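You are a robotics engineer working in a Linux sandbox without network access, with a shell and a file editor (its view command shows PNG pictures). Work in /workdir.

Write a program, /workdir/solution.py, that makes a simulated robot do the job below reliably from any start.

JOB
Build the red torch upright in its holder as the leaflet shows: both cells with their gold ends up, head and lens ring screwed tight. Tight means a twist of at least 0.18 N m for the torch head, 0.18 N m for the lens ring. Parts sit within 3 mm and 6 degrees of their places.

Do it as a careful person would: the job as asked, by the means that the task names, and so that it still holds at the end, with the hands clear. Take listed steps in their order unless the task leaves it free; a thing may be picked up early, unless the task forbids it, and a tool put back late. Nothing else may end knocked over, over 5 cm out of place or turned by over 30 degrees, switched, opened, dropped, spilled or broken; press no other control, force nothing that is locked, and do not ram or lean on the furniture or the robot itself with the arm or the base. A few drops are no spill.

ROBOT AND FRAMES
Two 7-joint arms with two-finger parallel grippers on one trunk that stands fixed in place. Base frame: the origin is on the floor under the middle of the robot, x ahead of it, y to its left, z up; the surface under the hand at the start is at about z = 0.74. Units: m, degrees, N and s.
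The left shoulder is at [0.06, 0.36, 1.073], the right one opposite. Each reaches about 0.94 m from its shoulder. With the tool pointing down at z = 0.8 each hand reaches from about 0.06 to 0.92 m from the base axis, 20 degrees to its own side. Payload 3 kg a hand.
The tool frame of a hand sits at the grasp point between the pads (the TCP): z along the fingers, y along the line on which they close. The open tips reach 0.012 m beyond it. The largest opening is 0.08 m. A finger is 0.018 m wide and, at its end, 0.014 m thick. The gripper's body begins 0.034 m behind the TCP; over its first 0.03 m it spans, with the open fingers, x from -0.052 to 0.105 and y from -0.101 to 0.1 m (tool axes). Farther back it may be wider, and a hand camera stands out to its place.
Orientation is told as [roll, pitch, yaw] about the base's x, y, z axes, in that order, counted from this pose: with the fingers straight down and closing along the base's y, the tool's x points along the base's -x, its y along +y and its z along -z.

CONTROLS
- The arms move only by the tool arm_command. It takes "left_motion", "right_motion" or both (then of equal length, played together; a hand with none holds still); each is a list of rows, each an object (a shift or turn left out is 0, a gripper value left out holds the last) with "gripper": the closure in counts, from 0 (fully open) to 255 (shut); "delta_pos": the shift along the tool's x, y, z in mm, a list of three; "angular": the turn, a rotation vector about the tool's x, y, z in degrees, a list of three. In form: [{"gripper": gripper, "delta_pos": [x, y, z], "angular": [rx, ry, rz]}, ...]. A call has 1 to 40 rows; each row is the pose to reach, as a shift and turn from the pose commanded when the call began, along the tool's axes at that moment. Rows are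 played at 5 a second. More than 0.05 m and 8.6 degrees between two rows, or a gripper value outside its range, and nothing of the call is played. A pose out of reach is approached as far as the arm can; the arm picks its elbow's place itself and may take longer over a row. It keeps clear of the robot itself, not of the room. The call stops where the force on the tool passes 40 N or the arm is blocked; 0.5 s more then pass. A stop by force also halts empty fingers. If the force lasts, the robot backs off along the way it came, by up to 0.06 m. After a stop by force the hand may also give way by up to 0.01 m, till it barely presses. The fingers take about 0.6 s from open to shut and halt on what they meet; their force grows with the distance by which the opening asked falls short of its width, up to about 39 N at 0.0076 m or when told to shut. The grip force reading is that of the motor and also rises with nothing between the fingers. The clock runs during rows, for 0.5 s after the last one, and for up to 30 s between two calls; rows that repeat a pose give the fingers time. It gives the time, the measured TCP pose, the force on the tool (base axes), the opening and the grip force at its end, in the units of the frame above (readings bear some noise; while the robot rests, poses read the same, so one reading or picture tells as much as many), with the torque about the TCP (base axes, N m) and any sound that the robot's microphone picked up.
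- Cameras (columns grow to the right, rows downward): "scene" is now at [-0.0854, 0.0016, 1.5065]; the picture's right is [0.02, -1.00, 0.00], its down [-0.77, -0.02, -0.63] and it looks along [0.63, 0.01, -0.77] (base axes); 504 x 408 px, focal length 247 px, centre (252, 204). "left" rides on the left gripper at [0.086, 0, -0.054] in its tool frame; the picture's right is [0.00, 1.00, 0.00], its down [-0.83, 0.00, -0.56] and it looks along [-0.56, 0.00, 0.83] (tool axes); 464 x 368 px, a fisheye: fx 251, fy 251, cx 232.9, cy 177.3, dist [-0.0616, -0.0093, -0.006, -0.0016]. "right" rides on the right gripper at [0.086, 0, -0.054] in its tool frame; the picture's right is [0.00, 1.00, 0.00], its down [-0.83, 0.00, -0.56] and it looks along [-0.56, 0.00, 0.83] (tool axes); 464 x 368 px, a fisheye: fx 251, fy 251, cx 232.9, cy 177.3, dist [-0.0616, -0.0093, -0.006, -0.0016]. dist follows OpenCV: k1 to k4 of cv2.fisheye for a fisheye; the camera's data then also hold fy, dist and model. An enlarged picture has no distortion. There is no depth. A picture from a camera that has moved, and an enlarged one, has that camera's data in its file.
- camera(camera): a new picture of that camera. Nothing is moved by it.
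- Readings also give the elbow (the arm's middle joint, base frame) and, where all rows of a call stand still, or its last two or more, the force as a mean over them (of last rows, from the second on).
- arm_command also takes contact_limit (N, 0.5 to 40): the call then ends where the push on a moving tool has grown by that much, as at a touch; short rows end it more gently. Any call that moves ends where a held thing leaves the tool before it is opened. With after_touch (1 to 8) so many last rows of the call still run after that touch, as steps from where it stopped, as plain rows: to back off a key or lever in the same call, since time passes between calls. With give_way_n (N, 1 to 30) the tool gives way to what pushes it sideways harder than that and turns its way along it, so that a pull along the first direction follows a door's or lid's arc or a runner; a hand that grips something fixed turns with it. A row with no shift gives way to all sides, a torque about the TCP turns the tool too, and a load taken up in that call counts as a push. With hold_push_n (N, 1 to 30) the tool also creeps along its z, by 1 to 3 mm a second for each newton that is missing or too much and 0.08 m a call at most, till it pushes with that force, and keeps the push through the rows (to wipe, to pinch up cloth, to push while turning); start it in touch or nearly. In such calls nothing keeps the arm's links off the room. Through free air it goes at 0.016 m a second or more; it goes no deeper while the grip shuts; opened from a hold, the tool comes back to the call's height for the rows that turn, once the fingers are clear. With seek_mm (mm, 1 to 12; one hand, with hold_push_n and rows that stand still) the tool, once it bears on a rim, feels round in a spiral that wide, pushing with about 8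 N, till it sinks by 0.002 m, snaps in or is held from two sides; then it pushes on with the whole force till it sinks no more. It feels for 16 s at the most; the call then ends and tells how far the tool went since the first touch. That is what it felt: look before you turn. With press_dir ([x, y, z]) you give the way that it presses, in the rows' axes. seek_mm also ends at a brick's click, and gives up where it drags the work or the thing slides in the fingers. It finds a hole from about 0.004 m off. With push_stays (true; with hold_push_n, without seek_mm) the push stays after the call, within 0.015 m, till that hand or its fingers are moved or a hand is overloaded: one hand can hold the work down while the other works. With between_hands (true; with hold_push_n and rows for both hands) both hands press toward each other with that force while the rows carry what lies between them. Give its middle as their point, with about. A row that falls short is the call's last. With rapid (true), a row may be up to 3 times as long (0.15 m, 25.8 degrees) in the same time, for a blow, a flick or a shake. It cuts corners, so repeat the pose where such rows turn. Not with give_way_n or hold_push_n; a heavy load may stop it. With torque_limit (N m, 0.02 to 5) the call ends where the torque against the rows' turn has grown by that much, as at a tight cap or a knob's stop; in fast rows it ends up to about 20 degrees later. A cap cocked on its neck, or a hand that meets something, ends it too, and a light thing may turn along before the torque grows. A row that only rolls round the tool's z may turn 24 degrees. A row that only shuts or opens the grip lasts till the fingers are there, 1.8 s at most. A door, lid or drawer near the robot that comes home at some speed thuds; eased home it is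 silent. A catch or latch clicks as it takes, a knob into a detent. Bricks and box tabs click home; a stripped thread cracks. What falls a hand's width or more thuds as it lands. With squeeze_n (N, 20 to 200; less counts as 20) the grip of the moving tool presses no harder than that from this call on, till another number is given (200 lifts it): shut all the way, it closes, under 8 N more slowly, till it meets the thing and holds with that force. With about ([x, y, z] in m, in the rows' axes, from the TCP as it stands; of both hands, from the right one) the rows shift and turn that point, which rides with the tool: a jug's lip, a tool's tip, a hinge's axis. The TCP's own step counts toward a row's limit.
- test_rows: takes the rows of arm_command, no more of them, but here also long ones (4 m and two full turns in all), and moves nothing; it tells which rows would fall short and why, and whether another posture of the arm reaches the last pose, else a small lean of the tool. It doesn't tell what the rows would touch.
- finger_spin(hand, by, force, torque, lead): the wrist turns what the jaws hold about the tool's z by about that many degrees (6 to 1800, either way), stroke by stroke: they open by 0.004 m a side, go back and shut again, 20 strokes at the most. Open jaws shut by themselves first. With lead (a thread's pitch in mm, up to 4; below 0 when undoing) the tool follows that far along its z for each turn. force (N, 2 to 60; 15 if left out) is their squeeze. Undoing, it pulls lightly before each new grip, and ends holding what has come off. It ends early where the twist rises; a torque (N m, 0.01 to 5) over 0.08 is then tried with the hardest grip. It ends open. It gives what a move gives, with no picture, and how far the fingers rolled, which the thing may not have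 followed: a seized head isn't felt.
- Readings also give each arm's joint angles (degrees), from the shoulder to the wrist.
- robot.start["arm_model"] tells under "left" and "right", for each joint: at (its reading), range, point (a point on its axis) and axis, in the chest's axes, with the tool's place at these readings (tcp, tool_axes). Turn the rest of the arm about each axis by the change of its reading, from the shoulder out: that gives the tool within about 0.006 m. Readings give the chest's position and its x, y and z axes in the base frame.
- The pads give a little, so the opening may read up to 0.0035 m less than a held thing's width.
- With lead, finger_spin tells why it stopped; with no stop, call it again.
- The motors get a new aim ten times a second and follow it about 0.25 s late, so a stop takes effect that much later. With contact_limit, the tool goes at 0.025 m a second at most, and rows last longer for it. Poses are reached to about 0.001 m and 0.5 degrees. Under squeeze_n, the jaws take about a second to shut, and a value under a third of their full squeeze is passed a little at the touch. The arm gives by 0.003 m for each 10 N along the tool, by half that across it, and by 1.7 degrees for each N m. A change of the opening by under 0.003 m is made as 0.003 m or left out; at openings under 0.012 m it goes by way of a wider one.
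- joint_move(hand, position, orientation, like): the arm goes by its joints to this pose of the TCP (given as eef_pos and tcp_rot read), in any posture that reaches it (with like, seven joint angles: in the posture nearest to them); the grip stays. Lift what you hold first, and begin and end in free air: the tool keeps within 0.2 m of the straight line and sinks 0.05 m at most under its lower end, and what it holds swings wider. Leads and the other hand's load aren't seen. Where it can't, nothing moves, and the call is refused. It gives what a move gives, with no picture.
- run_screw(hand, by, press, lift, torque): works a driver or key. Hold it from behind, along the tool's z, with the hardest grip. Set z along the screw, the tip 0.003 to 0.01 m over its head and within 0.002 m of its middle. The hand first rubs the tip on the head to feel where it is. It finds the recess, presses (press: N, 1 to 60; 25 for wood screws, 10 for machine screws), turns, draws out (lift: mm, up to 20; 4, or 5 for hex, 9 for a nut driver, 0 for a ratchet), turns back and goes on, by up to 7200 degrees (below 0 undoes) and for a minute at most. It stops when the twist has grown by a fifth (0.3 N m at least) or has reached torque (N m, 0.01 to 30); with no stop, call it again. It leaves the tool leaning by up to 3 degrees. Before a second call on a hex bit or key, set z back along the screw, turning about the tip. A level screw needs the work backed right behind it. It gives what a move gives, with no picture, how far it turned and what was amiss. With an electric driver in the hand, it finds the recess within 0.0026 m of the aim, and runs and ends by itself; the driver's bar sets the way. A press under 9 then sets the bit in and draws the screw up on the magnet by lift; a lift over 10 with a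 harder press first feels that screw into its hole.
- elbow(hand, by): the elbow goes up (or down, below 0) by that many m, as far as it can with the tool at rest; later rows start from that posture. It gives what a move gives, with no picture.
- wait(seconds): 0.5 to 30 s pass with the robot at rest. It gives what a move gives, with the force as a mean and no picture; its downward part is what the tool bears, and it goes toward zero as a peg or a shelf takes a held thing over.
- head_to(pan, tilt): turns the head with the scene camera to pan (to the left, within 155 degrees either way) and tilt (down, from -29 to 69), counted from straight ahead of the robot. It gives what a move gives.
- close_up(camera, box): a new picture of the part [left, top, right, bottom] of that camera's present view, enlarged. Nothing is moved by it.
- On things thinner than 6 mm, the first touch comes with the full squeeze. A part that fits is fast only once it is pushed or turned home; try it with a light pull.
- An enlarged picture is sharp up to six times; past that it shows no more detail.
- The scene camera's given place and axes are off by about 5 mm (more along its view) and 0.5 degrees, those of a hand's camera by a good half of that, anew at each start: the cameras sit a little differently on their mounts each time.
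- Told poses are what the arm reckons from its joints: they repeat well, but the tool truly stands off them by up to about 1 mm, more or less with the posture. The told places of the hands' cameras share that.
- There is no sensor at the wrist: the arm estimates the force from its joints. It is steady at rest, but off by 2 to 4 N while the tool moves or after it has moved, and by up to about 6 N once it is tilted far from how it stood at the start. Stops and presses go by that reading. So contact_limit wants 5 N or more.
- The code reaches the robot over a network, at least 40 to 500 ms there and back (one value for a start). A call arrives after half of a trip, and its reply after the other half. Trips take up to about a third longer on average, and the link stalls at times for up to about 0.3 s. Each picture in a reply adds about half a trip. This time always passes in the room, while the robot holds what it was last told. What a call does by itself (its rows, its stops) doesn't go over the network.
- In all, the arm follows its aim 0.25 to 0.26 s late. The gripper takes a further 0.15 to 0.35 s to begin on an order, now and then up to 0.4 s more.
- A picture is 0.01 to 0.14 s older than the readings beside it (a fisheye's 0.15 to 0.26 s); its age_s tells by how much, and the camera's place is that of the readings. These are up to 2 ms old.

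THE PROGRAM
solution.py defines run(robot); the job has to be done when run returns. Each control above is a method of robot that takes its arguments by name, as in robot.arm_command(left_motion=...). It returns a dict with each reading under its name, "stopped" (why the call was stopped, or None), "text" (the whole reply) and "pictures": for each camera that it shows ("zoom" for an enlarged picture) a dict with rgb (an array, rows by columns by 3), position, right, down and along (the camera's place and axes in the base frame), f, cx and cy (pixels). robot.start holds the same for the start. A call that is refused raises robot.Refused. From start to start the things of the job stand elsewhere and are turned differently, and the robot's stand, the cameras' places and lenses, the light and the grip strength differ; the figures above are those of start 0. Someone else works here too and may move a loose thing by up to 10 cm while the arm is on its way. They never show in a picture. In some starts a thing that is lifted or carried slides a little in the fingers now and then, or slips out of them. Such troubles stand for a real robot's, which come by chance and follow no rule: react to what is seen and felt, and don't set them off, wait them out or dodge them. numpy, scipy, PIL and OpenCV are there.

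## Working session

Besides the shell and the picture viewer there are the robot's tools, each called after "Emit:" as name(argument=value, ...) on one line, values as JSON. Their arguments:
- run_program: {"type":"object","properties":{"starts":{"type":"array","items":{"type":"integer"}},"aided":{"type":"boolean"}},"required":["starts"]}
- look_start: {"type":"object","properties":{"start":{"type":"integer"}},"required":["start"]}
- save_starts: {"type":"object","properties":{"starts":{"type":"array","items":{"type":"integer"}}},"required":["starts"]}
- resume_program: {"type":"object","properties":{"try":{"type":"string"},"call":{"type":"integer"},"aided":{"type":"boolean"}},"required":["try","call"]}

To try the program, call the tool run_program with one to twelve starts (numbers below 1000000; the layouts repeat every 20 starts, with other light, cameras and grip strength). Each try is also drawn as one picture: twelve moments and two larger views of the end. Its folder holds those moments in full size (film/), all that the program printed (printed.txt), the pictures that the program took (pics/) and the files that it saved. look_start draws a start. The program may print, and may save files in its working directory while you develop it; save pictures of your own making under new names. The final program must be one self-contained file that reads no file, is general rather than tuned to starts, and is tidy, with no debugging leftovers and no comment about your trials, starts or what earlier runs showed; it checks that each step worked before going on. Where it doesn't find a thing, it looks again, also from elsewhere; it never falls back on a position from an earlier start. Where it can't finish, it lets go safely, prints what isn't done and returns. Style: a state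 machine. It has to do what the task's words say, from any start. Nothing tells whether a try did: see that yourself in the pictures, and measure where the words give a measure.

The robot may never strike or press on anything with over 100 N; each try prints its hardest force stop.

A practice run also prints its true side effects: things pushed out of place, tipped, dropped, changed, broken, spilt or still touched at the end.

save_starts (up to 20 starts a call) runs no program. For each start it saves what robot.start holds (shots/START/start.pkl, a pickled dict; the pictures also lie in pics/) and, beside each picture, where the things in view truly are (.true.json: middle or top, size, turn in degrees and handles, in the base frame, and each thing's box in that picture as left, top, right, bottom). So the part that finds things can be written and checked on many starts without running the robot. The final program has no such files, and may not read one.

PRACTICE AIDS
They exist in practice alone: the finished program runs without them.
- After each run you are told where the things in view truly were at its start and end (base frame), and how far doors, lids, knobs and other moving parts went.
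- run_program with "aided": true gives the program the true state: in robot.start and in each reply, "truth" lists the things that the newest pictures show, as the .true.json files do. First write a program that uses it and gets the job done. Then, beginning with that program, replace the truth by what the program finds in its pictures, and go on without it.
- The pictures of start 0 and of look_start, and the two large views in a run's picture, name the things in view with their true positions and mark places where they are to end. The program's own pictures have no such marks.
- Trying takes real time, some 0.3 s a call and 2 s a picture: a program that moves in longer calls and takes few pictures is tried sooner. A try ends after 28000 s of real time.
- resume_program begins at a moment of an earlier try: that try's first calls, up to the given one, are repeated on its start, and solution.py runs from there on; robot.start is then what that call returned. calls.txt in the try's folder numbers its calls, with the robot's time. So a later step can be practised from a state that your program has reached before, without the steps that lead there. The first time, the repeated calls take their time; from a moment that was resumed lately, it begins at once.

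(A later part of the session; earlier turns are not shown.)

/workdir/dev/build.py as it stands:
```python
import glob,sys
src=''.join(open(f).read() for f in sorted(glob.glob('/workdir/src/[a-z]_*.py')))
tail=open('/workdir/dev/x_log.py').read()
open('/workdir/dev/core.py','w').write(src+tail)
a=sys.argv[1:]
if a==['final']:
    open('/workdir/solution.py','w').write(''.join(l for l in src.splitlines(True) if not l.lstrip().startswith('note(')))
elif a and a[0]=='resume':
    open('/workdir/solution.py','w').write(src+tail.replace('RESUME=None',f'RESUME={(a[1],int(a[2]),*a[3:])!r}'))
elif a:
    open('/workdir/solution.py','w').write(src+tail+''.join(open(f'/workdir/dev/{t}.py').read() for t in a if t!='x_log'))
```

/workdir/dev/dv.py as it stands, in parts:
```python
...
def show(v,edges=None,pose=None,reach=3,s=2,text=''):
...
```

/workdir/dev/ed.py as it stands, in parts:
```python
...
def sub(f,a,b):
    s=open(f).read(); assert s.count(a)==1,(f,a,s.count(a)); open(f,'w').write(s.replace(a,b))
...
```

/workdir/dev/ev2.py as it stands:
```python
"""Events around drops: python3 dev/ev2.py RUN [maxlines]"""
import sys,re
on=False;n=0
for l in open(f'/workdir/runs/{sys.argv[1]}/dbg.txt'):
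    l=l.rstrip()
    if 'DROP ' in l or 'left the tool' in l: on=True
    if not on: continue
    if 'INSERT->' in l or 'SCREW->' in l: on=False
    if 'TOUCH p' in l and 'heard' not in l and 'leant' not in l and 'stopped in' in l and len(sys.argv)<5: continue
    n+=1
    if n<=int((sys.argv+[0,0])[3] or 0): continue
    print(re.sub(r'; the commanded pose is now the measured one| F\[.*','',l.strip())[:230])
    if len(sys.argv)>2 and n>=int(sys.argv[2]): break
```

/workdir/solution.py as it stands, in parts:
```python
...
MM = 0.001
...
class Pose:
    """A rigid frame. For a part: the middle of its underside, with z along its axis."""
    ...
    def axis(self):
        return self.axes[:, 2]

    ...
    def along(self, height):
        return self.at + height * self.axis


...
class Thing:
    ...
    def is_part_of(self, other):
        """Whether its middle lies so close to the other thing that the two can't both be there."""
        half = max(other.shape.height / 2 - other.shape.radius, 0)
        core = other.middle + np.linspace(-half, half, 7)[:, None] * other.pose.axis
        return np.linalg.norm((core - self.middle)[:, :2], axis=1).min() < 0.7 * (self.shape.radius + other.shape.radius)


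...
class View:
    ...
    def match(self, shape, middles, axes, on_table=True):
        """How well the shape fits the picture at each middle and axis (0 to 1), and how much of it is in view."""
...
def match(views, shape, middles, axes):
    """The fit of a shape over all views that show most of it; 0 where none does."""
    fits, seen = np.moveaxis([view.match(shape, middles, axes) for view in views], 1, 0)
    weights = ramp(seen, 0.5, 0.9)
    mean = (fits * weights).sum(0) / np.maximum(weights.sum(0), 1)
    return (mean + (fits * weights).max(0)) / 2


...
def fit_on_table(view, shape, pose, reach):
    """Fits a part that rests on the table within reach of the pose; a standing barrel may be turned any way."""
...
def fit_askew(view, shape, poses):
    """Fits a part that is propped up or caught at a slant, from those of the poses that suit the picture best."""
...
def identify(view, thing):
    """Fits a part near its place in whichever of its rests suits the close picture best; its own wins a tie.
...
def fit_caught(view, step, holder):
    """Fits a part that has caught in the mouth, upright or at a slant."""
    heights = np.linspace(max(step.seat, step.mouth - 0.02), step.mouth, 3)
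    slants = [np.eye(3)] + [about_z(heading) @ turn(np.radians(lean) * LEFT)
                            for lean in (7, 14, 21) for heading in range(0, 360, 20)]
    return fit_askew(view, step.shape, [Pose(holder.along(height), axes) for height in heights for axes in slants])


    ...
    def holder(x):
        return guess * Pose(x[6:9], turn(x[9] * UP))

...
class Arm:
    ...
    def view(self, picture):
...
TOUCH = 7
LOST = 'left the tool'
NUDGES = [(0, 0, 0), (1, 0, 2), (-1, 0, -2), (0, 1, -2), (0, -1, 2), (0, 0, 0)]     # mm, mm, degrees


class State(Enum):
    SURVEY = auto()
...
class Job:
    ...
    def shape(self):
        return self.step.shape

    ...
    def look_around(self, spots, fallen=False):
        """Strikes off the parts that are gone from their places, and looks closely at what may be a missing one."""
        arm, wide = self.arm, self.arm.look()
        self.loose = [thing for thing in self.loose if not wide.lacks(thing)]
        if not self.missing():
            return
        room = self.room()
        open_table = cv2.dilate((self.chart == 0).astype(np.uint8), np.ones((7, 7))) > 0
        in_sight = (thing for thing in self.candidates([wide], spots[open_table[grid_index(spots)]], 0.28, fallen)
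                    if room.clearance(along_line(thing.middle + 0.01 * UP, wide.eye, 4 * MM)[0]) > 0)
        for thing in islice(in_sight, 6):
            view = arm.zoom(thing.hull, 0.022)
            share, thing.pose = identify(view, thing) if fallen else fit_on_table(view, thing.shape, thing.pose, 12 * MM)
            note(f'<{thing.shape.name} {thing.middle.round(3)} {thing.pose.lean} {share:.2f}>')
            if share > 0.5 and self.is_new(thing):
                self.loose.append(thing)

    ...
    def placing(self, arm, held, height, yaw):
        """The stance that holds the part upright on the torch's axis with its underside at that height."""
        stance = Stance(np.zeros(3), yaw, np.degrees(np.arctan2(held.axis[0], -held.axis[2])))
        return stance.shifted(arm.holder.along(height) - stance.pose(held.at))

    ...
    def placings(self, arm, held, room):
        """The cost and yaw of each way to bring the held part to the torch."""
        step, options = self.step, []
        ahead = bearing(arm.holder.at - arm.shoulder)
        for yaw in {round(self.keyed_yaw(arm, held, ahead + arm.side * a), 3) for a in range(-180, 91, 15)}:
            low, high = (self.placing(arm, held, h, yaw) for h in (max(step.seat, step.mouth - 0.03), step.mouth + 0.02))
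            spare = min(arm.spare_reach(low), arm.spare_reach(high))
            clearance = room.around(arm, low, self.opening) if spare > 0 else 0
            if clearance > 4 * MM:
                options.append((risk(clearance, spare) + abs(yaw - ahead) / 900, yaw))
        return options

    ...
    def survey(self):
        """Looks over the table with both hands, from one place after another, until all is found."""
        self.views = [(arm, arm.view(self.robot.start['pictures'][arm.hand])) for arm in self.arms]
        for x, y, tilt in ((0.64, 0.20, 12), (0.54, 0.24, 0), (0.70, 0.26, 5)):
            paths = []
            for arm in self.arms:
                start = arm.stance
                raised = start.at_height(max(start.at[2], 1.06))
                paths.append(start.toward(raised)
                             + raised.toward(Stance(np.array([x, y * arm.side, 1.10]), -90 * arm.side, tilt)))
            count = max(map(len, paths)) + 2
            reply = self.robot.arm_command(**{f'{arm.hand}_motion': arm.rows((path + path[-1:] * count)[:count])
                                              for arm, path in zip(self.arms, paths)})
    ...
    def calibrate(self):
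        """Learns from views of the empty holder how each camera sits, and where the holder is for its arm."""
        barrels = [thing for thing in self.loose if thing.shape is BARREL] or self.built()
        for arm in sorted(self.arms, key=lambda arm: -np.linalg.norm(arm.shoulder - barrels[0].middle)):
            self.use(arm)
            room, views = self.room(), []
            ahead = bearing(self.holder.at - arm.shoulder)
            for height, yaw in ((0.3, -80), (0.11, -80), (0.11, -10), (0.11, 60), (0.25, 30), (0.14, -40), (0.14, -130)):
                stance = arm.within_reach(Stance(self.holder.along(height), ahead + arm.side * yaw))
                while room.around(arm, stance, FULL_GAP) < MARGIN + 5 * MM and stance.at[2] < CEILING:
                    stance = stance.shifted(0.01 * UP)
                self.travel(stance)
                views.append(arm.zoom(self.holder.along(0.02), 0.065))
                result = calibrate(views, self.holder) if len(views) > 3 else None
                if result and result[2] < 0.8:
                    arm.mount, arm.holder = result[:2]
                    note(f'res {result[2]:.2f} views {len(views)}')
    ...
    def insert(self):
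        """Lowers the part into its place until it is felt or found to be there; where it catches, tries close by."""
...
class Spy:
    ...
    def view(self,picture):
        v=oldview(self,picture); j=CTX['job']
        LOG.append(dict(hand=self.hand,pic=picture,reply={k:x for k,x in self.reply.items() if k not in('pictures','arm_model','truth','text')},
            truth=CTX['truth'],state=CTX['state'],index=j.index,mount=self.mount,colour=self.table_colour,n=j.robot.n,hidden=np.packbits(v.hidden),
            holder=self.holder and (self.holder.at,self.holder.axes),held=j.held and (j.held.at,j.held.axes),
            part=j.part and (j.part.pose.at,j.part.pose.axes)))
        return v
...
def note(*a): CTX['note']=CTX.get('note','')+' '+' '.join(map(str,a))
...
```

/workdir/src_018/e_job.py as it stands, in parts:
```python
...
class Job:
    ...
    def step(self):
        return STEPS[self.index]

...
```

```bash
cd /workdir && sed -n 1,40p runs/026_start2/dbg.txt | cut -c1-330; ls runs/026_start2 runs/026_start14; python3 dev/ev2.py 026_start14 | cut -c1-200 | head -30
```

```text
12 4s SURVEY->CALIBRATE  <holder 1.00> mirr 0.15 lens 0.46 lamp 0.85 cell 0.80 mirr 0.68 cell 0.84 head 0.67 barr 0.81
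38 69s CALIBRATE->PLAN l [-0.1  4.1  0.6] [0.5287 0.0295 0.74  ] r [ 1.1  0.3 -5.8] [0.532  0.0299 0.74  ] missing [] res 0.13 views 4 res 0.09 views 4
38 69s PLAN->APPROACH barrel left at [0.4067 0.2863 0.862 ] yaw -12 tilt 0 clear 213 spare 415
42 81s APPROACH->GRASP  share 0.72 moved 0.9 lean 0
46 88s GRASP->CARRY gap 0.0326 held [ -0.5  -0.3 122.6] ax [0.3 0.2] share 0.69
DROPS {0, 2, 3}
DROP barrel OVER [-3. -0. -7.]
55 102s CHECK->RETRIEVE  share 0.04 off [ 4.1  1.  12.3] tilt [ 0. -0.]
57 108s RETRIEVE->GRASP  share 0.59 at [ 0.009 -0.     0.01 ] lean 22
67 123s CHECK->RETRIEVE  share 0.09 off [ 3.8  3.8 13. ] tilt [-0.7 -0. ]
69 129s RETRIEVE->GRASP  share 0.44 at [ 0.004 -0.004  0.013] lean 22
79 144s CHECK->RETRIEVE  share 0.09 off [-3.8 -2.3 12.6] tilt [ 0.2 -0. ]
81 150s RETRIEVE->GRASP  share 0.44 at [ 0.008 -0.001  0.014] lean 21
91 164s CHECK->RETRIEVE  share 0.06 off [ 5.1 -3.6 11.2] tilt [0.8 0. ]
93 170s RETRIEVE->GRASP  share 0.57 at [ 0.004 -0.003  0.012] lean 20
103 185s CHECK->RETRIEVE  share 0.10 off [-3.9 -1.1 12.7] tilt [ 0.3 -0.1]
105 191s RETRIEVE->GRASP  share 0.44 at [0.006 0.    0.02 ] lean 22
115 205s CHECK->RETRIEVE  share 0.06 off [ 4.4  3.9 10.5] tilt [ 0.4 -0.2]
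117 211s RETRIEVE->GRASP  share 0.50 at [ 0.004 -0.003  0.013] lean 21
127 225s CHECK->RETRIEVE  share 0.09 off [-3.6 -2.4 12.4] tilt [ 0.3 -0.1]
129 231s RETRIEVE->GRASP  share 0.44 at [ 0.007 -0.     0.015] lean 21
139 245s CHECK->RETRIEVE  share 0.05 off [ 4.2 -3.8 12.3] tilt [0.6 0.1]
141 251s RETRIEVE->GRASP  share 0.51 at [ 0.003 -0.004  0.013] lean 21
151 266s CHECK->RETRIEVE  share 0.09 off [ 0.  -1.1 10.7] tilt [0.1 0. ]
153 271s RETRIEVE->GRASP  share 0.43 at [ 0.006 -0.     0.02 ] lean 21
163 286s CHECK->RETRIEVE  share 0.05 off [ 3.9  3.  12.6] tilt [0.2 0.2]
165 292s RETRIEVE->GRASP  share 0.52 at [ 0.004 -0.004  0.013] lean 20
175 306s CHECK->RETRIEVE  share 0.10 off [-1.  -2.8 10.8] tilt [ 0.1 -0.1]
177 312s RETRIEVE->GRASP  share 0.47 at [ 0.007 -0.     0.016] lean 21
187 327s CHECK->RETRIEVE  share 0.05 off [ 3.2 -3.6 12.8] tilt [-1.4  0.5]
188 327s RETRIEVE->SEARCH  share 0.35 at [ 0.001 -0.001  0.023] lean 20
   stock - [] + ['barrel [ 0.495 -0.11   0.761]']
192 334s SEARCH->PLAN  <barrel [ 0.495 -0.11   0.761] 92 0.89>
   truth [('barrel', [0.496, -0.112, 0.757], 91)]
193 344s PLAN->APPROACH barrel right at [ 0.4806 -0.1443  0.7629] yaw 68 tilt 0 clear 8 spare 294
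197 349s APPROACH->GRASP  share 0.66 moved 7.9 lean 91
201 359s GRASP->SET_DOWN gap 0.0321 held [-104.6    0.6    5.4] ax [57.3 -0.1] share 0.86
208 372s SET_DOWN->PLAN  to [ 0.39  -0.151  0.845] yaw 122 tilt 90 lean 1
208 372s PLAN->APPROACH barrel right at [ 0.3921 -0.1563  0.862 ] yaw 22 tilt 0 clear 91 spare 312
215 381s APPROACH->GRASP  share 0.77 moved 1.8 lean 0
runs/026_start14:
calls.txt
dbg.txt
film.png
printed.txt
solution.py

runs/026_start2:
calls.txt
dbg.txt
film.png
printed.txt
solution.py
DROP barrel OVER [ 1. -1. -3.]
69 152s CHECK->RETRIEVE  share 0.04 off [-2.6  4.1  0. ] tilt [ 0.1 -0.1]
71 158s RETRIEVE->GRASP  share 0.61 at [ 0.001 -0.008  0.014] lean 21
81 174s CHECK->RETRIEVE  share 0.02 off [-5.  -4.1 10.8] tilt [-0.2 -0.2]
82 174s RETRIEVE->SEARCH  share 0.38 at [0.    0.001 0.023] lean 21
stock - [] + ['barrel [0.62  0.096 0.758]']
95 204s SEARCH->PLAN  <barrel [0.619 0.099 0.757] 90 0.71> <barrel [0.618 0.103 0.761] 93 0.81> <barrel [0.62  0.096 0.758] 89 0.66>
truth [('barrel', [0.617, 0.097, 0.757], 91)]
95 204s PLAN->APPROACH barrel right at [0.5913 0.0715 0.7612] yaw 40 tilt -5 clear 6 spare 105
99 215s APPROACH->GRASP  share 0.71 moved 1.5 lean 91
103 227s GRASP->SET_DOWN gap 0.0324 held [-102.9   -2.5   14. ] ax [57.1  1.2] share 0.58
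[104 230s arm_command] stopped in row 4 (right hand): the held thing left the tool p[0.5901, 0.0753, 0.8305]
105 232s SET_DOWN->SEARCH  to [ 0.548 -0.151  0.844] yaw 113 tilt 86 lean 1
stock - [] + ['barrel [0.617 0.095 0.754]']
122 266s SEARCH->PLAN  <barrel [0.614 0.094 0.753] 92 0.63> <barrel [0.615 0.1   0.761] 93 0.75> <barrel [0.617 0.095 0.754] 90 0.72>
truth [('barrel', [0.614, 0.096, 0.757], 91)]
122 266s PLAN->APPROACH barrel right at [0.5878 0.0716 0.7569] yaw 40 tilt -5 clear 8 spare 105
126 278s APPROACH->GRASP  share 0.66 moved 3.5 lean 91
130 289s GRASP->SET_DOWN gap 0.0324 held [-104.    -1.3    9.4] ax [57.1  0.5] share 0.55
136 304s SET_DOWN->PLAN  to [ 0.551 -0.158  0.845] yaw 113 tilt 84 lean 1
136 304s PLAN->APPROACH barrel right at [ 0.5521 -0.1566  0.862 ] yaw 52 tilt 0 clear 106 spare 251
143 313s APPROACH->GRASP  share 0.78 moved 3.2 lean 0
147 324s GRASP->CARRY gap 0.0328 held [ -0.9   0.5 123. ] ax [ 0.3 -0.2] share 0.76
152 337s INSERT->CHECK  slide [-0.1  0.1  0.1] [-0. -0. -0.] 0.69 z 9.4
DROP lamp insert OVER [  0.   2. -11.]
202 433s CHECK->PLAN  share 0.96 off [-0.   0.2 -0.5] tilt [ 0.1 -0. ]
202 433s PLAN->APPROACH head left at [ 0.6202 -0.0591  0.781 ] yaw 33 tilt 0 clear 36 spare 78
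206 440s APPROACH->GRASP  share 0.84 moved 1.8 lean 0
210 448s GRASP->CARRY gap 0.0495 held [ 0.2  0.2 41. ] ax [-0.1 -0. ] share 0.69
214 460s INSERT->SCREW  slide [ 0.   0.2 -0. ] [-0.1 -0.2  0. ] 0.65 z 140.2
```

View /workdir/runs/026_start2/film.png

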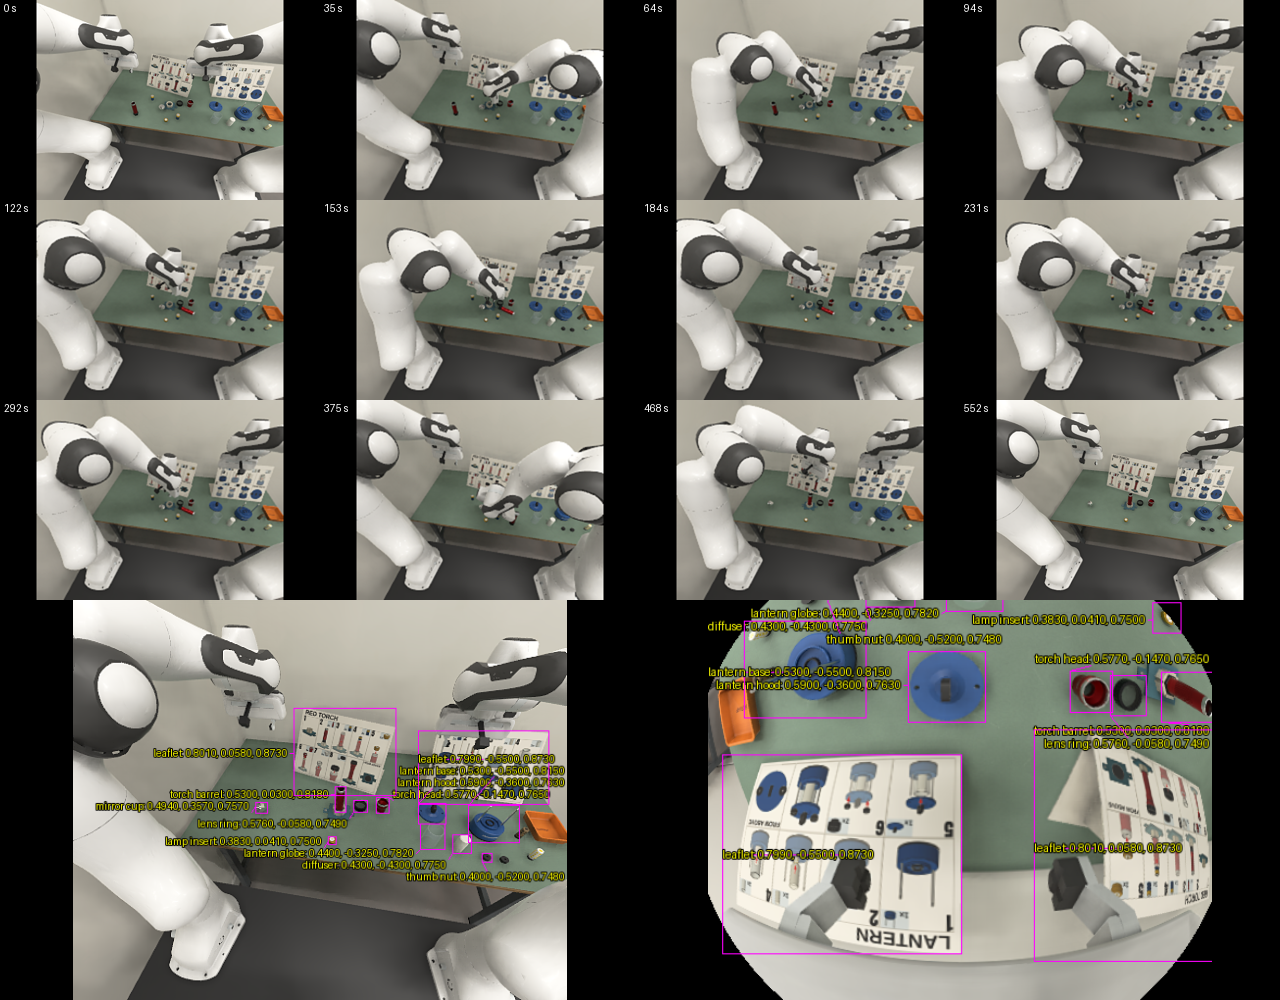

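```bash
cd /workdir && cat dev/ed.py && python3 - <<'E'
import sys; sys.path.insert(0,'dev')
from ed import *
sub(B,'''    """Fits a part that has caught in the mouth, upright or at a slant."""
    heights''','''    """Fits a part that has caught in the mouth, upright or at a slant. The share is 0 if its colours don't show."""
    heights''')
sub(B,'''    return fit_askew(view, step.shape, [Pose(holder.along(height), axes) for height in heights for axes in slants])
''','''    poses = [Pose(holder.along(height), axes) for height in heights for axes in slants]
    share, pose = fit_askew(view, step.shape, poses)
    colours, _ = view.match(step.shape, pose.along(step.shape.height / 2)[None], pose.axis[None], on_table=False)
    note(f'colours {colours[0]:.2f}')
    return share * (colours[0] > 0.25), pose
''')
E
python3 dev/build.py final; awk 'length>120{print FILENAME": "FNR": "length}' solution.py; python3 dev/build.py x_log; python3 -c "import ast;ast.parse(open('/workdir/solution.py').read())"; df -h /workdir | tail -1; du -sh runs
```

```text
A,B,C,D,J=['/workdir/src/'+f for f in('a_model.py','b_vision.py','c_arm.py','d_room.py','e_job.py')]
def sub(f,a,b):
    s=open(f).read(); assert s.count(a)==1,(f,a,s.count(a)); open(f,'w').write(s.replace(a,b))
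def between(f,a,b,new):
    s=open(f).read(); assert s.count(a)==1,(f,a,s.count(a)); i=s.index(a); j=s.index(b,i) if b else len(s); open(f,'w').write(s[:i]+new+s[j:])
solution.py: 324: 121
solution.py: 1240: 121
solution.py: 1377: 121
solution.py: 1473: 121
/dev/vda        252G  2.1G   80G   3% /
483M	runs
```

```bash
cd /workdir && python3 - <<'E'
import sys; sys.path.insert(0,'dev')
from ed import *
sub(A,'''        return np.linalg.norm((core - self.middle)[:, :2], axis=1).min() < 0.7 * (self.shape.radius + other.shape.radius)
''','''        distance = np.linalg.norm((core - self.middle)[:, :2], axis=1).min()
        return distance < 0.7 * (self.shape.radius + other.shape.radius)
''')
sub(J,'''            share, thing.pose = identify(view, thing) if fallen else fit_on_table(view, thing.shape, thing.pose, 12 * MM)
''','''            if fallen:
                share, thing.pose = identify(view, thing)
            else:
                share, thing.pose = fit_on_table(view, thing.shape, thing.pose, 12 * MM)
''')
sub(J,'''            low, high = (self.placing(arm, held, h, yaw) for h in (max(step.seat, step.mouth - 0.03), step.mouth + 0.02))
''','''            low = self.placing(arm, held, max(step.seat, step.mouth - 0.03), yaw)
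            high = self.placing(arm, held, step.mouth + 0.02, yaw)
''')
sub(J,'''            for height, yaw in ((0.3, -80), (0.11, -80), (0.11, -10), (0.11, 60), (0.25, 30), (0.14, -40), (0.14, -130)):
''','''            for height, yaw in HOLDER_VIEWS:
''')
sub(J,'''        for x, y, tilt in ((0.64, 0.20, 12), (0.54, 0.24, 0), (0.70, 0.26, 5)):
''','''        for x, y, tilt in SURVEY_VIEWS:
''')
sub(J,'''LOST = 'left the tool'
''','''LOST = 'left the tool'
SURVEY_VIEWS = [(0.64, 0.20, 12), (0.54, 0.24, 0), (0.70, 0.26, 5)]                  # ahead, aside, tilt
HOLDER_VIEWS = [(0.3, -80), (0.11, -80), (0.11, -10), (0.11, 60), (0.25, 30),        # height, yaw
                (0.14, -40), (0.14, -130)]
''')
E
python3 dev/build.py final; awk 'length>120{print FILENAME": "FNR": "length}' solution.py; python3 dev/build.py x_log; python3 -c "import ast;ast.parse(open('/workdir/solution.py').read())"
```

```text
(no output)
```

Emit:
run_program(starts=[40,41,42,43,44,45,46,47,48,49,50,51], aided=false)

```text
start 40: the program ran to its end; ended at 775 s after 285 calls; force stops 0; side effects: none; picture: runs/027_start40/film.png
truly, at the start (base frame, m): torch barrel middle [0.634, 0.269, 0.808], turned -122.0 degrees; round cell middle [0.476, -0.089, 0.765], turned -83.0 degrees; round cell middle [0.517, 0.31, 0.765], turned 32.0 degrees; lamp insert middle [0.56, 0.157, 0.75], turned 143.0 degrees; mirror cup middle [0.513, 0.041, 0.758], turned -2.0 degrees; torch head middle [0.569, -0.206, 0.765], turned -101.0 degrees; lens ring middle [0.563, -0.098, 0.749], turned -133.0 degrees; lantern globe middle [0.54, -0.325, 0.782], turned -90.0 degrees; leaflet middle [0.806, -0.037, 0.873], turned -99.0 degrees; lantern hood middle [0.69, -0.36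, 0.763], turned -90.0 degrees; diffuser middle [0.53, -0.43, 0.775], turned -90.0 degrees
truly, at the end (base frame, m): torch barrel middle [0.63, 0.03, 0.818], turned -149.0 degrees; mirror cup middle [0.63, 0.03, 0.917], turned 116.0 degrees; torch head middle [0.63, 0.03, 0.901], turned -125.0 degrees; lens ring middle [0.63, 0.03, 0.929], turned -139.0 degrees; lantern globe middle [0.54, -0.325, 0.782], turned -90.0 degrees; diffuser middle [0.53, -0.43, 0.775], turned -90.0 degrees; lantern hood middle [0.69, -0.36, 0.763], turned -90.0 degrees; lantern base middle [0.63, -0.55, 0.815], turned -90.0 degrees; thumb nut middle [0.5, -0.52, 0.748], turned -90.0 degrees; thumb nut middle [0.5, -0.58, 0.748], turned -90.0 degrees; leaflet middle [0.899, -0.55, 0.873], turned -90.0 degrees; leaflet middle [0.806, -0.037, 0.873], turned -99.0 degrees
The torch is built.

start 41: the program ran to its end; ended at 476 s after 167 calls; force stops 0; side effects: none; picture: runs/027_start41/film.png
truly, at the start (base frame, m): torch barrel middle [0.499, -0.051, 0.808], turned -113.0 degrees; round cell middle [0.629, 0.114, 0.765], turned -12.0 degrees; round cell middle [0.695, -0.108, 0.765], turned 158.0 degrees; lamp insert middle [0.711, 0.133, 0.75], turned 90.0 degrees; mirror cup middle [0.682, 0.034, 0.758], turned -135.0 degrees; torch head middle [0.444, -0.223, 0.765], turned 7.0 degrees; lens ring middle [0.568, -0.128, 0.749], turned 21.0 degrees; lantern globe middle [0.54, -0.375, 0.782], turned -90.0 degrees; diffuser middle [0.53, -0.48, 0.775], turned -90.0 degrees; lantern hood middle [0.69, -0.41, 0.763], turned -90.0 degrees; thumb nut middle [0.5, -0.57, 0.748], turned -90.0 degrees
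truly, at the end (base frame, m): torch barrel middle [0.63, -0.02, 0.818], turned -90.0 degrees; mirror cup middle [0.63, -0.021, 0.917], turned -131.0 degrees; torch head middle [0.63, -0.02, 0.901], turned -10.0 degrees; lens ring middle [0.63, -0.02, 0.929], turned 18.0 degrees; lantern globe middle [0.54, -0.375, 0.782], turned -90.0 degrees; diffuser middle [0.53, -0.48, 0.775], turned -90.0 degrees; lantern hood middle [0.69, -0.41, 0.763], turned -90.0 degrees; lantern base middle [0.63, -0.6, 0.815], turned -90.0 degrees; thumb nut middle [0.5, -0.57, 0.748], turned -90.0 degrees
The torch is built.

start 42: the program ran to its end; ended at 636 s after 226 calls; force stops 0; side effects: none; picture: runs/027_start42/film.png
truly, at the start (base frame, m): torch barrel middle [0.408, 0.288, 0.808], turned 126.0 degrees; round cell middle [0.42, -0.046, 0.765], turned 15.0 degrees; round cell middle [0.584, 0.188, 0.765], turned -160.0 degrees; lamp insert middle [0.383, 0.041, 0.75], turned -66.0 degrees; mirror cup middle [0.487, 0.089, 0.758], turned -31.0 degrees; torch head middle [0.566, -0.14, 0.765], turned 84.0 degrees; lens ring middle [0.57, -0.055, 0.749], turned 35.0 degrees; lantern globe middle [0.44, -0.325, 0.782], turned -90.0 degrees; lantern hood middle [0.59, -0.36, 0.763], turned -90.0 degrees; diffuser middle [0.43, -0.43, 0.775], turned -90.0 degrees; leaflet middle [0.801, 0.058, 0.873], turned -105.0 degrees
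truly, at the end (base frame, m): torch barrel middle [0.53, 0.03, 0.818], turned 90.0 degrees; round cell middle [0.531, 0.03, 0.853], turned -158.0 degrees; lamp insert middle [0.53, 0.03, 0.889], turned -68.0 degrees; mirror cup middle [0.53, 0.03, 0.917], turned -35.0 degrees; torch head middle [0.53, 0.03, 0.901], turned 55.0 degrees; lens ring middle [0.53, 0.03, 0.929], turned 21.0 degrees; lantern hood middle [0.59, -0.36, 0.763], turned -90.0 degrees; lantern globe middle [0.44, -0.325, 0.782], turned -90.0 degrees; diffuser middle [0.43, -0.43, 0.775], turned -90.0 degrees; leaflet middle [0.799, -0.55, 0.873], turned -90.0 degrees; lantern base middle [0.53, -0.55, 0.815], turned -90.0 degrees; thumb nut middle [0.4, -0.52, 0.748], turned -90.0 degrees; leaflet middle [0.801, 0.058, 0.873], turned -105.0 degrees
The torch is built.

start 43: the program ran to its end; ended at 446 s after 157 calls; force stops 0; side effects: none; picture: runs/027_start43/film.png
truly, at the start (base frame, m): torch barrel middle [0.455, 0.117, 0.808], turned 114.0 degrees; round cell middle [0.512, 0.058, 0.765], turned -5.0 degrees; round cell middle [0.708, 0.075, 0.765], turned -151.0 degrees; lamp insert middle [0.588, -0.15, 0.75], turned -111.0 degrees; mirror cup middle [0.747, -0.248, 0.758], turned -161.0 degrees; torch head middle [0.727, -0.115, 0.765], turned -168.0 degrees; lens ring middle [0.481, -0.25, 0.749], turned -114.0 degrees; lantern globe middle [0.54, -0.375, 0.782], turned -90.0 degrees; diffuser middle [0.53, -0.48, 0.775], turned -90.0 degrees; lantern hood middle [0.69, -0.41, 0.763], turned -90.0 degrees; thumb nut middle [0.5, -0.57, 0.748], turned -90.0 degrees
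truly, at the end (base frame, m): torch barrel middle [0.63, -0.02, 0.818], turned 92.0 degrees; round cell middle [0.63, -0.02, 0.853], turned -161.0 degrees; lamp insert middle [0.63, -0.019, 0.889], turned -109.0 degrees; mirror cup middle [0.63, -0.02, 0.917], turned -172.0 degrees; torch head middle [0.63, -0.02, 0.901], turned 175.0 degrees; lens ring middle [0.63, -0.02, 0.929], turned -157.0 degrees; lantern globe middle [0.54, -0.375, 0.782], turned -90.0 degrees; diffuser middle [0.53, -0.48, 0.775], turned -90.0 degrees; lantern hood middle [0.69, -0.41, 0.763], turned -90.0 degrees; lantern base middle [0.63, -0.6, 0.815], turned -90.0 degrees; thumb nut middle [0.5, -0.57, 0.748], turned -90.0 degrees
The torch is built.

start 44: the program ran to its end; ended at 443 s after 155 calls; force stops 0; side effects: none; picture: runs/027_start44/film.png
truly, at the start (base frame, m): torch barrel middle [0.692, -0.141, 0.808], turned -76.0 degrees; round cell middle [0.67, 0.195, 0.765], turned 37.0 degrees; round cell middle [0.657, 0.013, 0.765], turned 148.0 degrees; lamp insert middle [0.463, -0.025, 0.75], turned -6.0 degrees; mirror cup middle [0.666, -0.27, 0.758], turned 162.0 degrees; torch head middle [0.545, -0.229, 0.765], turned -31.0 degrees; lens ring middle [0.39, -0.148, 0.749], turned -156.0 degrees; lantern globe middle [0.49, -0.425, 0.782], turned -90.0 degrees; lantern hood middle [0.64, -0.46, 0.763], turned -90.0 degrees; diffuser middle [0.48, -0.53, 0.775], turned -90.0 degrees; lantern base middle [0.58, -0.65, 0.815], turned -90.0 degrees; leaflet middle [0.874, -0.081, 0.873], turned -91.0 degrees; thumb nut middle [0.45, -0.62, 0.748], turned -90.0 degrees; leaflet middle [0.849, -0.65, 0.873], turned -90.0 degrees
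truly, at the end (base frame, m): torch barrel middle [0.58, -0.07, 0.818], turned -92.0 degrees; lamp insert middle [0.58, -0.07, 0.889], turned -15.0 degrees; mirror cup middle [0.58, -0.071, 0.917], turned 159.0 degrees; torch head middle [0.58, -0.07, 0.901], turned -48.0 degrees; lens ring middle [0.58, -0.07, 0.929], turned -176.0 degrees; lantern globe middle [0.49, -0.425, 0.782], turned -90.0 degrees; lantern hood middle [0.64, -0.46, 0.763], turned -90.0 degrees; diffuser middle [0.48, -0.53, 0.775], turned -90.0 degrees; lantern base middle [0.58, -0.65, 0.815], turned -90.0 degrees
The torch is built.

start 45: the program ran to its end; ended at 800 s after 332 calls; force stops 0; side effects: none; picture: runs/027_start45/film.png
truly, at the start (base frame, m): torch barrel middle [0.621, 0.164, 0.808], turned -156.0 degrees; round cell middle [0.642, 0.084, 0.765], turned -39.0 degrees; round cell middle [0.471, 0.039, 0.765], turned 96.0 degrees; lamp insert middle [0.465, 0.179, 0.75], turned -6.0 degrees; mirror cup middle [0.557, -0.089, 0.758], turned 125.0 degrees; torch head middle [0.734, -0.285, 0.765], turned 162.0 degrees; lens ring middle [0.504, -0.207, 0.749], turned 109.0 degrees; lantern globe middle [0.49, -0.375, 0.782], turned -90.0 degrees; leaflet middle [0.829, 0.019, 0.873], turned -84.0 degrees; lantern hood middle [0.64, -0.41, 0.763], turned -90.0 degrees; diffuser middle [0.48, -0.48, 0.775], turned -90.0 degrees
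truly, at the end (base frame, m): torch barrel middle [0.58, -0.02, 0.818], turned -151.0 degrees; lamp insert middle [0.58, -0.02, 0.889], turned -9.0 degrees; mirror cup middle [0.58, -0.02, 0.917], turned 105.0 degrees; torch head middle [0.58, -0.02, 0.901], turned 154.0 degrees; lens ring middle [0.58, -0.02, 0.929], turned 17.0 degrees; lantern globe middle [0.49, -0.375, 0.782], turned -90.0 degrees; lantern hood middle [0.64, -0.41, 0.763], turned -90.0 degrees; diffuser middle [0.48, -0.48, 0.775], turned -90.0 degrees; lantern base middle [0.58, -0.6, 0.815], turned -90.0 degrees; thumb nut middle [0.45, -0.57, 0.748], turned -90.0 degrees; leaflet middle [0.849, -0.6, 0.873], turned -90.0 degrees
The torch is built.

start 46: the program ran to its end; ended at 444 s after 164 calls; force stops 0; side effects: none; picture: runs/027_start46/film.png
truly, at the start (base frame, m): torch barrel middle [0.62, 0.134, 0.808], turned -80.0 degrees; round cell middle [0.557, 0.221, 0.765], turned -167.0 degrees; round cell middle [0.797, 0.295, 0.765], turned 27.0 degrees; lamp insert middle [0.799, -0.074, 0.75], turned -67.0 degrees; mirror cup middle [0.716, 0.177, 0.758], turned -13.0 degrees; torch head middle [0.601, -0.123, 0.765], turned -147.0 degrees; lens ring middle [0.66, -0.217, 0.749], turned -164.0 degrees; lantern globe middle [0.64, -0.325, 0.782], turned -90.0 degrees; diffuser middle [0.63, -0.43, 0.775], turned -90.0 degrees; lantern hood middle [0.79, -0.36, 0.763], turned -90.0 degrees; thumb nut middle [0.6, -0.52, 0.748], turned -90.0 degrees; lantern base middle [0.73, -0.55, 0.815], turned -90.0 degrees; thumb nut middle [0.6, -0.58, 0.748], turned -90.0 degrees
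truly, at the end (base frame, m): torch barrel middle [0.73, 0.03, 0.818], turned -92.0 degrees; mirror cup middle [0.73, 0.03, 0.917], turned -10.0 degrees; torch head middle [0.73, 0.03, 0.901], turned -178.0 degrees; lens ring middle [0.73, 0.03, 0.929], turned -102.0 degrees; lantern globe middle [0.64, -0.325, 0.782], turned -90.0 degrees; diffuser middle [0.63, -0.43, 0.775], turned -90.0 degrees; thumb nut middle [0.6, -0.52, 0.748], turned -90.0 degrees; lantern hood middle [0.79, -0.36, 0.763], turned -90.0 degrees; lantern base middle [0.73, -0.55, 0.815], turned -90.0 degrees; thumb nut middle [0.6, -0.58, 0.748], turned -90.0 degrees
The torch is built.

start 47: the program ran to its end; ended at 566 s after 215 calls; force stops 0; side effects: none; picture: runs/027_start47/film.png
truly, at the start (base frame, m): torch barrel middle [0.68, 0.045, 0.808], turned 169.0 degrees; round cell middle [0.775, 0.057, 0.765], turned 178.0 degrees; round cell middle [0.745, 0.25, 0.765], turned 21.0 degrees; lamp insert middle [0.614, 0.111, 0.75], turned -24.0 degrees; mirror cup middle [0.513, -0.247, 0.758], turned 48.0 degrees; torch head middle [0.677, -0.195, 0.765], turned -134.0 degrees; lens ring middle [0.592, -0.127, 0.749], turned 72.0 degrees; lantern globe middle [0.59, -0.425, 0.782], turned -90.0 degrees; diffuser middle [0.58, -0.53, 0.775], turned -90.0 degrees; lantern hood middle [0.74, -0.46, 0.763], turned -90.0 degrees
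truly, at the end (base frame, m): torch barrel middle [0.68, -0.07, 0.818], turned 151.0 degrees; lamp insert middle [0.68, -0.07, 0.889], turned -24.0 degrees; mirror cup middle [0.68, -0.07, 0.917], turned 47.0 degrees; torch head middle [0.68, -0.07, 0.901], turned -155.0 degrees; lens ring middle [0.68, -0.07, 0.929], turned 61.0 degrees; lantern globe middle [0.59, -0.425, 0.782], turned -90.0 degrees; diffuser middle [0.58, -0.53, 0.775], turned -90.0 degrees; lantern hood middle [0.74, -0.46, 0.763], turned -90.0 degrees; thumb nut middle [0.55, -0.62, 0.748], turned -90.0 degrees; lantern base middle [0.68, -0.65, 0.815], turned -90.0 degrees
The torch is built.

start 48: the program ran to its end; ended at 484 s after 191 calls; force stops 0; side effects: none; picture: runs/027_start48/film.png
truly, at the start (base frame, m): torch barrel middle [0.513, 0.028, 0.808], turned 66.0 degrees; round cell middle [0.702, 0.096, 0.765], turned 33.0 degrees; round cell middle [0.688, 0.185, 0.765], turned 131.0 degrees; lamp insert middle [0.627, 0.051, 0.75], turned 59.0 degrees; mirror cup middle [0.715, -0.131, 0.758], turned 177.0 degrees; torch head middle [0.568, -0.045, 0.765], turned 92.0 degrees; lens ring middle [0.684, -0.321, 0.749], turned -175.0 degrees; lantern globe middle [0.59, -0.425, 0.782], turned -90.0 degrees; diffuser middle [0.58, -0.53, 0.775], turned -90.0 degrees; lantern hood middle [0.74, -0.46, 0.763], turned -90.0 degrees; thumb nut middle [0.55, -0.62, 0.748], turned -90.0 degrees
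truly, at the end (base frame, m): torch barrel middle [0.68, -0.07, 0.818], turned 90.0 degrees; mirror cup middle [0.68, -0.07, 0.917], turned 161.0 degrees; torch head middle [0.68, -0.07, 0.901], turned 76.0 degrees; lens ring middle [0.68, -0.07, 0.929], turned -165.0 degrees; lantern globe middle [0.59, -0.425, 0.782], turned -90.0 degrees; diffuser middle [0.58, -0.53, 0.775], turned -90.0 degrees; lantern hood middle [0.74, -0.46, 0.763], turned -90.0 degrees; thumb nut middle [0.55, -0.62, 0.748], turned -90.0 degrees; lantern base middle [0.68, -0.65, 0.815], turned -90.0 degrees
The torch is built.

start 49: the program ran to its end; ended at 485 s after 152 calls; force stops 0; side effects: none; picture: runs/027_start49/film.png
truly, at the start (base frame, m): torch barrel middle [0.469, -0.119, 0.808], turned -177.0 degrees; round cell middle [0.443, -0.063, 0.765], turned 25.0 degrees; round cell middle [0.558, 0.013, 0.765], turned -31.0 degrees; lamp insert middle [0.682, 0.033, 0.75], turned 158.0 degrees; mirror cup middle [0.586, -0.232, 0.758], turned -169.0 degrees; torch head middle [0.6, 0.097, 0.765], turned -175.0 degrees; lens ring middle [0.56, -0.319, 0.749], turned -117.0 degrees; lantern globe middle [0.49, -0.425, 0.782], turned -90.0 degrees; diffuser middle [0.48, -0.53, 0.775], turned -90.0 degrees; lantern hood middle [0.64, -0.46, 0.763], turned -90.0 degrees; thumb nut middle [0.45, -0.62, 0.748], turned -90.0 degrees; lantern base middle [0.58, -0.65, 0.815], turned -90.0 degrees; thumb nut middle [0.45, -0.68, 0.748], turned -90.0 degrees
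truly, at the end (base frame, m): torch barrel middle [0.58, -0.07, 0.818], turned -149.0 degrees; round cell middle [0.581, -0.071, 0.803], turned 33.0 degrees; round cell middle [0.58, -0.07, 0.853], turned -14.0 degrees; lamp insert middle [0.58, -0.07, 0.889], turned 171.0 degrees; mirror cup middle [0.581, -0.07, 0.917], turned -171.0 degrees; torch head middle [0.58, -0.07, 0.901], turned 166.0 degrees; lens ring middle [0.58, -0.07, 0.929], turned -112.0 degrees; lantern globe middle [0.49, -0.425, 0.782], turned -90.0 degrees; lantern hood middle [0.64, -0.46, 0.763], turned -90.0 degrees; diffuser middle [0.48, -0.53, 0.775], turned -90.0 degrees; lantern base middle [0.58, -0.65, 0.815], turned -90.0 degrees
The torch is built.

start 50: the program ran to its end; ended at 470 s after 162 calls; force stops 0; side effects: none; picture: runs/027_start50/film.png
truly, at the start (base frame, m): torch barrel middle [0.47, -0.124, 0.808], turned -110.0 degrees; round cell middle [0.749, -0.155, 0.765], turned 172.0 degrees; round cell middle [0.516, 0.174, 0.765], turned 142.0 degrees; lamp insert middle [0.636, 0.109, 0.75], turned 77.0 degrees; mirror cup middle [0.573, -0.165, 0.758], turned -99.0 degrees; torch head middle [0.478, -0.025, 0.765], turned 151.0 degrees; lens ring middle [0.515, -0.277, 0.749], turned -16.0 degrees; lantern globe middle [0.54, -0.425, 0.782], turned -90.0 degrees; diffuser middle [0.53, -0.53, 0.775], turned -90.0 degrees; lantern hood middle [0.69, -0.46, 0.763], turned -90.0 degrees; thumb nut middle [0.5, -0.62, 0.748], turned -90.0 degrees; leaflet middle [0.921, -0.076, 0.873], turned -94.0 degrees
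truly, at the end (base frame, m): torch barrel middle [0.63, -0.07, 0.818], turned -90.0 degrees; round cell middle [0.631, -0.07, 0.853], turned 180.0 degrees; round cell middle [0.63, -0.07, 0.803], turned 138.0 degrees; lamp insert middle [0.631, -0.07, 0.889], turned 77.0 degrees; mirror cup middle [0.63, -0.07, 0.917], turned -95.0 degrees; torch head middle [0.63, -0.07, 0.901], turned 132.0 degrees; lens ring middle [0.63, -0.07, 0.929], turned -30.0 degrees; lantern globe middle [0.54, -0.425, 0.782], turned -90.0 degrees; diffuser middle [0.53, -0.53, 0.775], turned -90.0 degrees; lantern hood middle [0.69, -0.46, 0.763], turned -90.0 degrees; lantern base middle [0.63, -0.65, 0.815], turned -90.0 degrees; thumb nut middle [0.5, -0.62, 0.748], turned -90.0 degrees
The torch is built.

start 51: the program ran to its end; ended at 492 s after 166 calls; force stops 0; side effects: none; picture: runs/027_start51/film.png
truly, at the start (base frame, m): torch barrel middle [0.54, -0.127, 0.808], turned -72.0 degrees; round cell middle [0.608, -0.185, 0.765], turned -115.0 degrees; round cell middle [0.665, -0.163, 0.765], turned -66.0 degrees; lamp insert middle [0.693, 0.061, 0.75], turned 98.0 degrees; mirror cup middle [0.767, 0.002, 0.758], turned 82.0 degrees; torch head middle [0.761, -0.324, 0.765], turned -121.0 degrees; lens ring middle [0.632, -0.328, 0.749], turned 44.0 degrees; lantern globe middle [0.59, -0.425, 0.782], turned -90.0 degrees; diffuser middle [0.58, -0.53, 0.775], turned -90.0 degrees; thumb nut middle [0.55, -0.62, 0.748], turned -90.0 degrees; lantern hood middle [0.74, -0.46, 0.763], turned -90.0 degrees; lantern base middle [0.68, -0.65, 0.815], turned -90.0 degrees; thumb nut middle [0.55, -0.68, 0.748], turned -90.0 degrees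; leaflet middle [0.973, -0.033, 0.873], turned -106.0 degrees
truly, at the end (base frame, m): torch barrel middle [0.68, -0.07, 0.818], turned -89.0 degrees; lamp insert middle [0.68, -0.07, 0.889], turned 98.0 degrees; mirror cup middle [0.68, -0.07, 0.917], turned 67.0 degrees; torch head middle [0.68, -0.07, 0.901], turned -136.0 degrees; lens ring middle [0.68, -0.07, 0.929], turned 45.0 degrees; lantern globe middle [0.59, -0.425, 0.782], turned -90.0 degrees; diffuser middle [0.58, -0.53, 0.775], turned -90.0 degrees; lantern hood middle [0.74, -0.46, 0.763], turned -90.0 degrees; thumb nut middle [0.55, -0.62, 0.748], turned -90.0 degrees; lantern base middle [0.68, -0.65, 0.815], turned -90.0 degrees
The torch is built.
```

```bash
cd /workdir && python3 dev/ev3.py 027 | cut -c1-700; ls -la runs/027_start40 runs/027_start41
```

```text
start40 INSERT->SET_DOWN@70 set barr0 |SLIP@115 cell found[mirr59,cell89]/2 (cell clear 2) set cell6 |SLIP@147 cell found[cell89]/1 !out of reach@164 set cell14 !out of reach@186 |SLIP@211 head found[head0]/1 !out of reach@245 set mirr1 !out of reach@281
start41 A>moved@57 nudge1@161
start42 |SLIP@62 cell found[cell0]/1 A>moved@71 |SLIP@80 cell found[cell89]/1 |SLIP@94 cell found[cell0]/3 (cell clear 4) set cell6
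start43 
start44 
start45 A>moved@58 |SLIP@83 cell found[cell90]/1 !out of reach@98 set cell91 !out of reach@104 set cell10 |SLIP@195 lens found[lens180]/1 (lens clear 7) A>P@205(lens 0.58 18.2 0) (lens clear 6) A>P@209(lens 0.75 3.2 8) INSERT->SET_DOWN@242 set lens1 A>P@250(lens 0.86 18.1 180) set lens91 |SLIP@275 lens found[lens180]/1 !out of reach@284 set lens96 !out of reach@310 set lens35
start46 A>moved@108
start47 nudge1@54 |SLIP@66 cell found[cell89]/1 |SLIP@96 cell found[cell89]/1 set cell89 set cell7
start48 |SLIP@62 cell found[cell89]/1 !out of reach@95 !out of reach@97 set cell15 !out of reach@173
start49 
start50 A>moved@58
start51 set mirr0
runs/027_start40:
total 190192
drwxr-xr-x   4 agent agent      4096 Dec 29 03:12 .
drwxr-xr-x 116 agent agent      4096 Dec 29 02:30 ..
-rw-r--r--   1 agent agent      5944 Jan  1  1970 calls.txt
-rw-r--r--   1 agent agent      8164 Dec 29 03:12 dbg.txt
drwxr-xr-x   2 agent agent      4096 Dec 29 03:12 film
-rw-r--r--   1 agent agent   1273228 Jan  1  1970 film.png
-rw-r--r--   1 agent agent 193345318 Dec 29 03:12 log.pkl
drwxr-xr-x   2 agent agent      4096 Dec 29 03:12 pics
-rw-r--r--   1 agent agent        20 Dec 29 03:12 printed.txt
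-rw-r--r--   1 agent agent     92266 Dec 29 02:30 solution.py

runs/027_start41:
total 118308
drwxr-xr-x   4 agent agent      4096 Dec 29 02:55 .
drwxr-xr-x 116 agent agent      4096 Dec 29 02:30 ..
-rw-r--r--   1 agent agent      3389 Jan  1  1970 calls.txt
-rw-r--r--   1 agent agent      4063 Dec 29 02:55 dbg.txt
drwxr-xr-x   2 agent agent      4096 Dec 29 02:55 film
-rw-r--r--   1 agent agent   1256759 Jan  1  1970 film.png
-rw-r--r--   1 agent agent 119766708 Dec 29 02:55 log.pkl
drwxr-xr-x   2 agent agent      4096 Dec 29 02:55 pics
-rw-r--r--   1 agent agent        20 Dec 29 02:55 printed.txt
-rw-r--r--   1 agent agent     92266 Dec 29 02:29 solution.py
```

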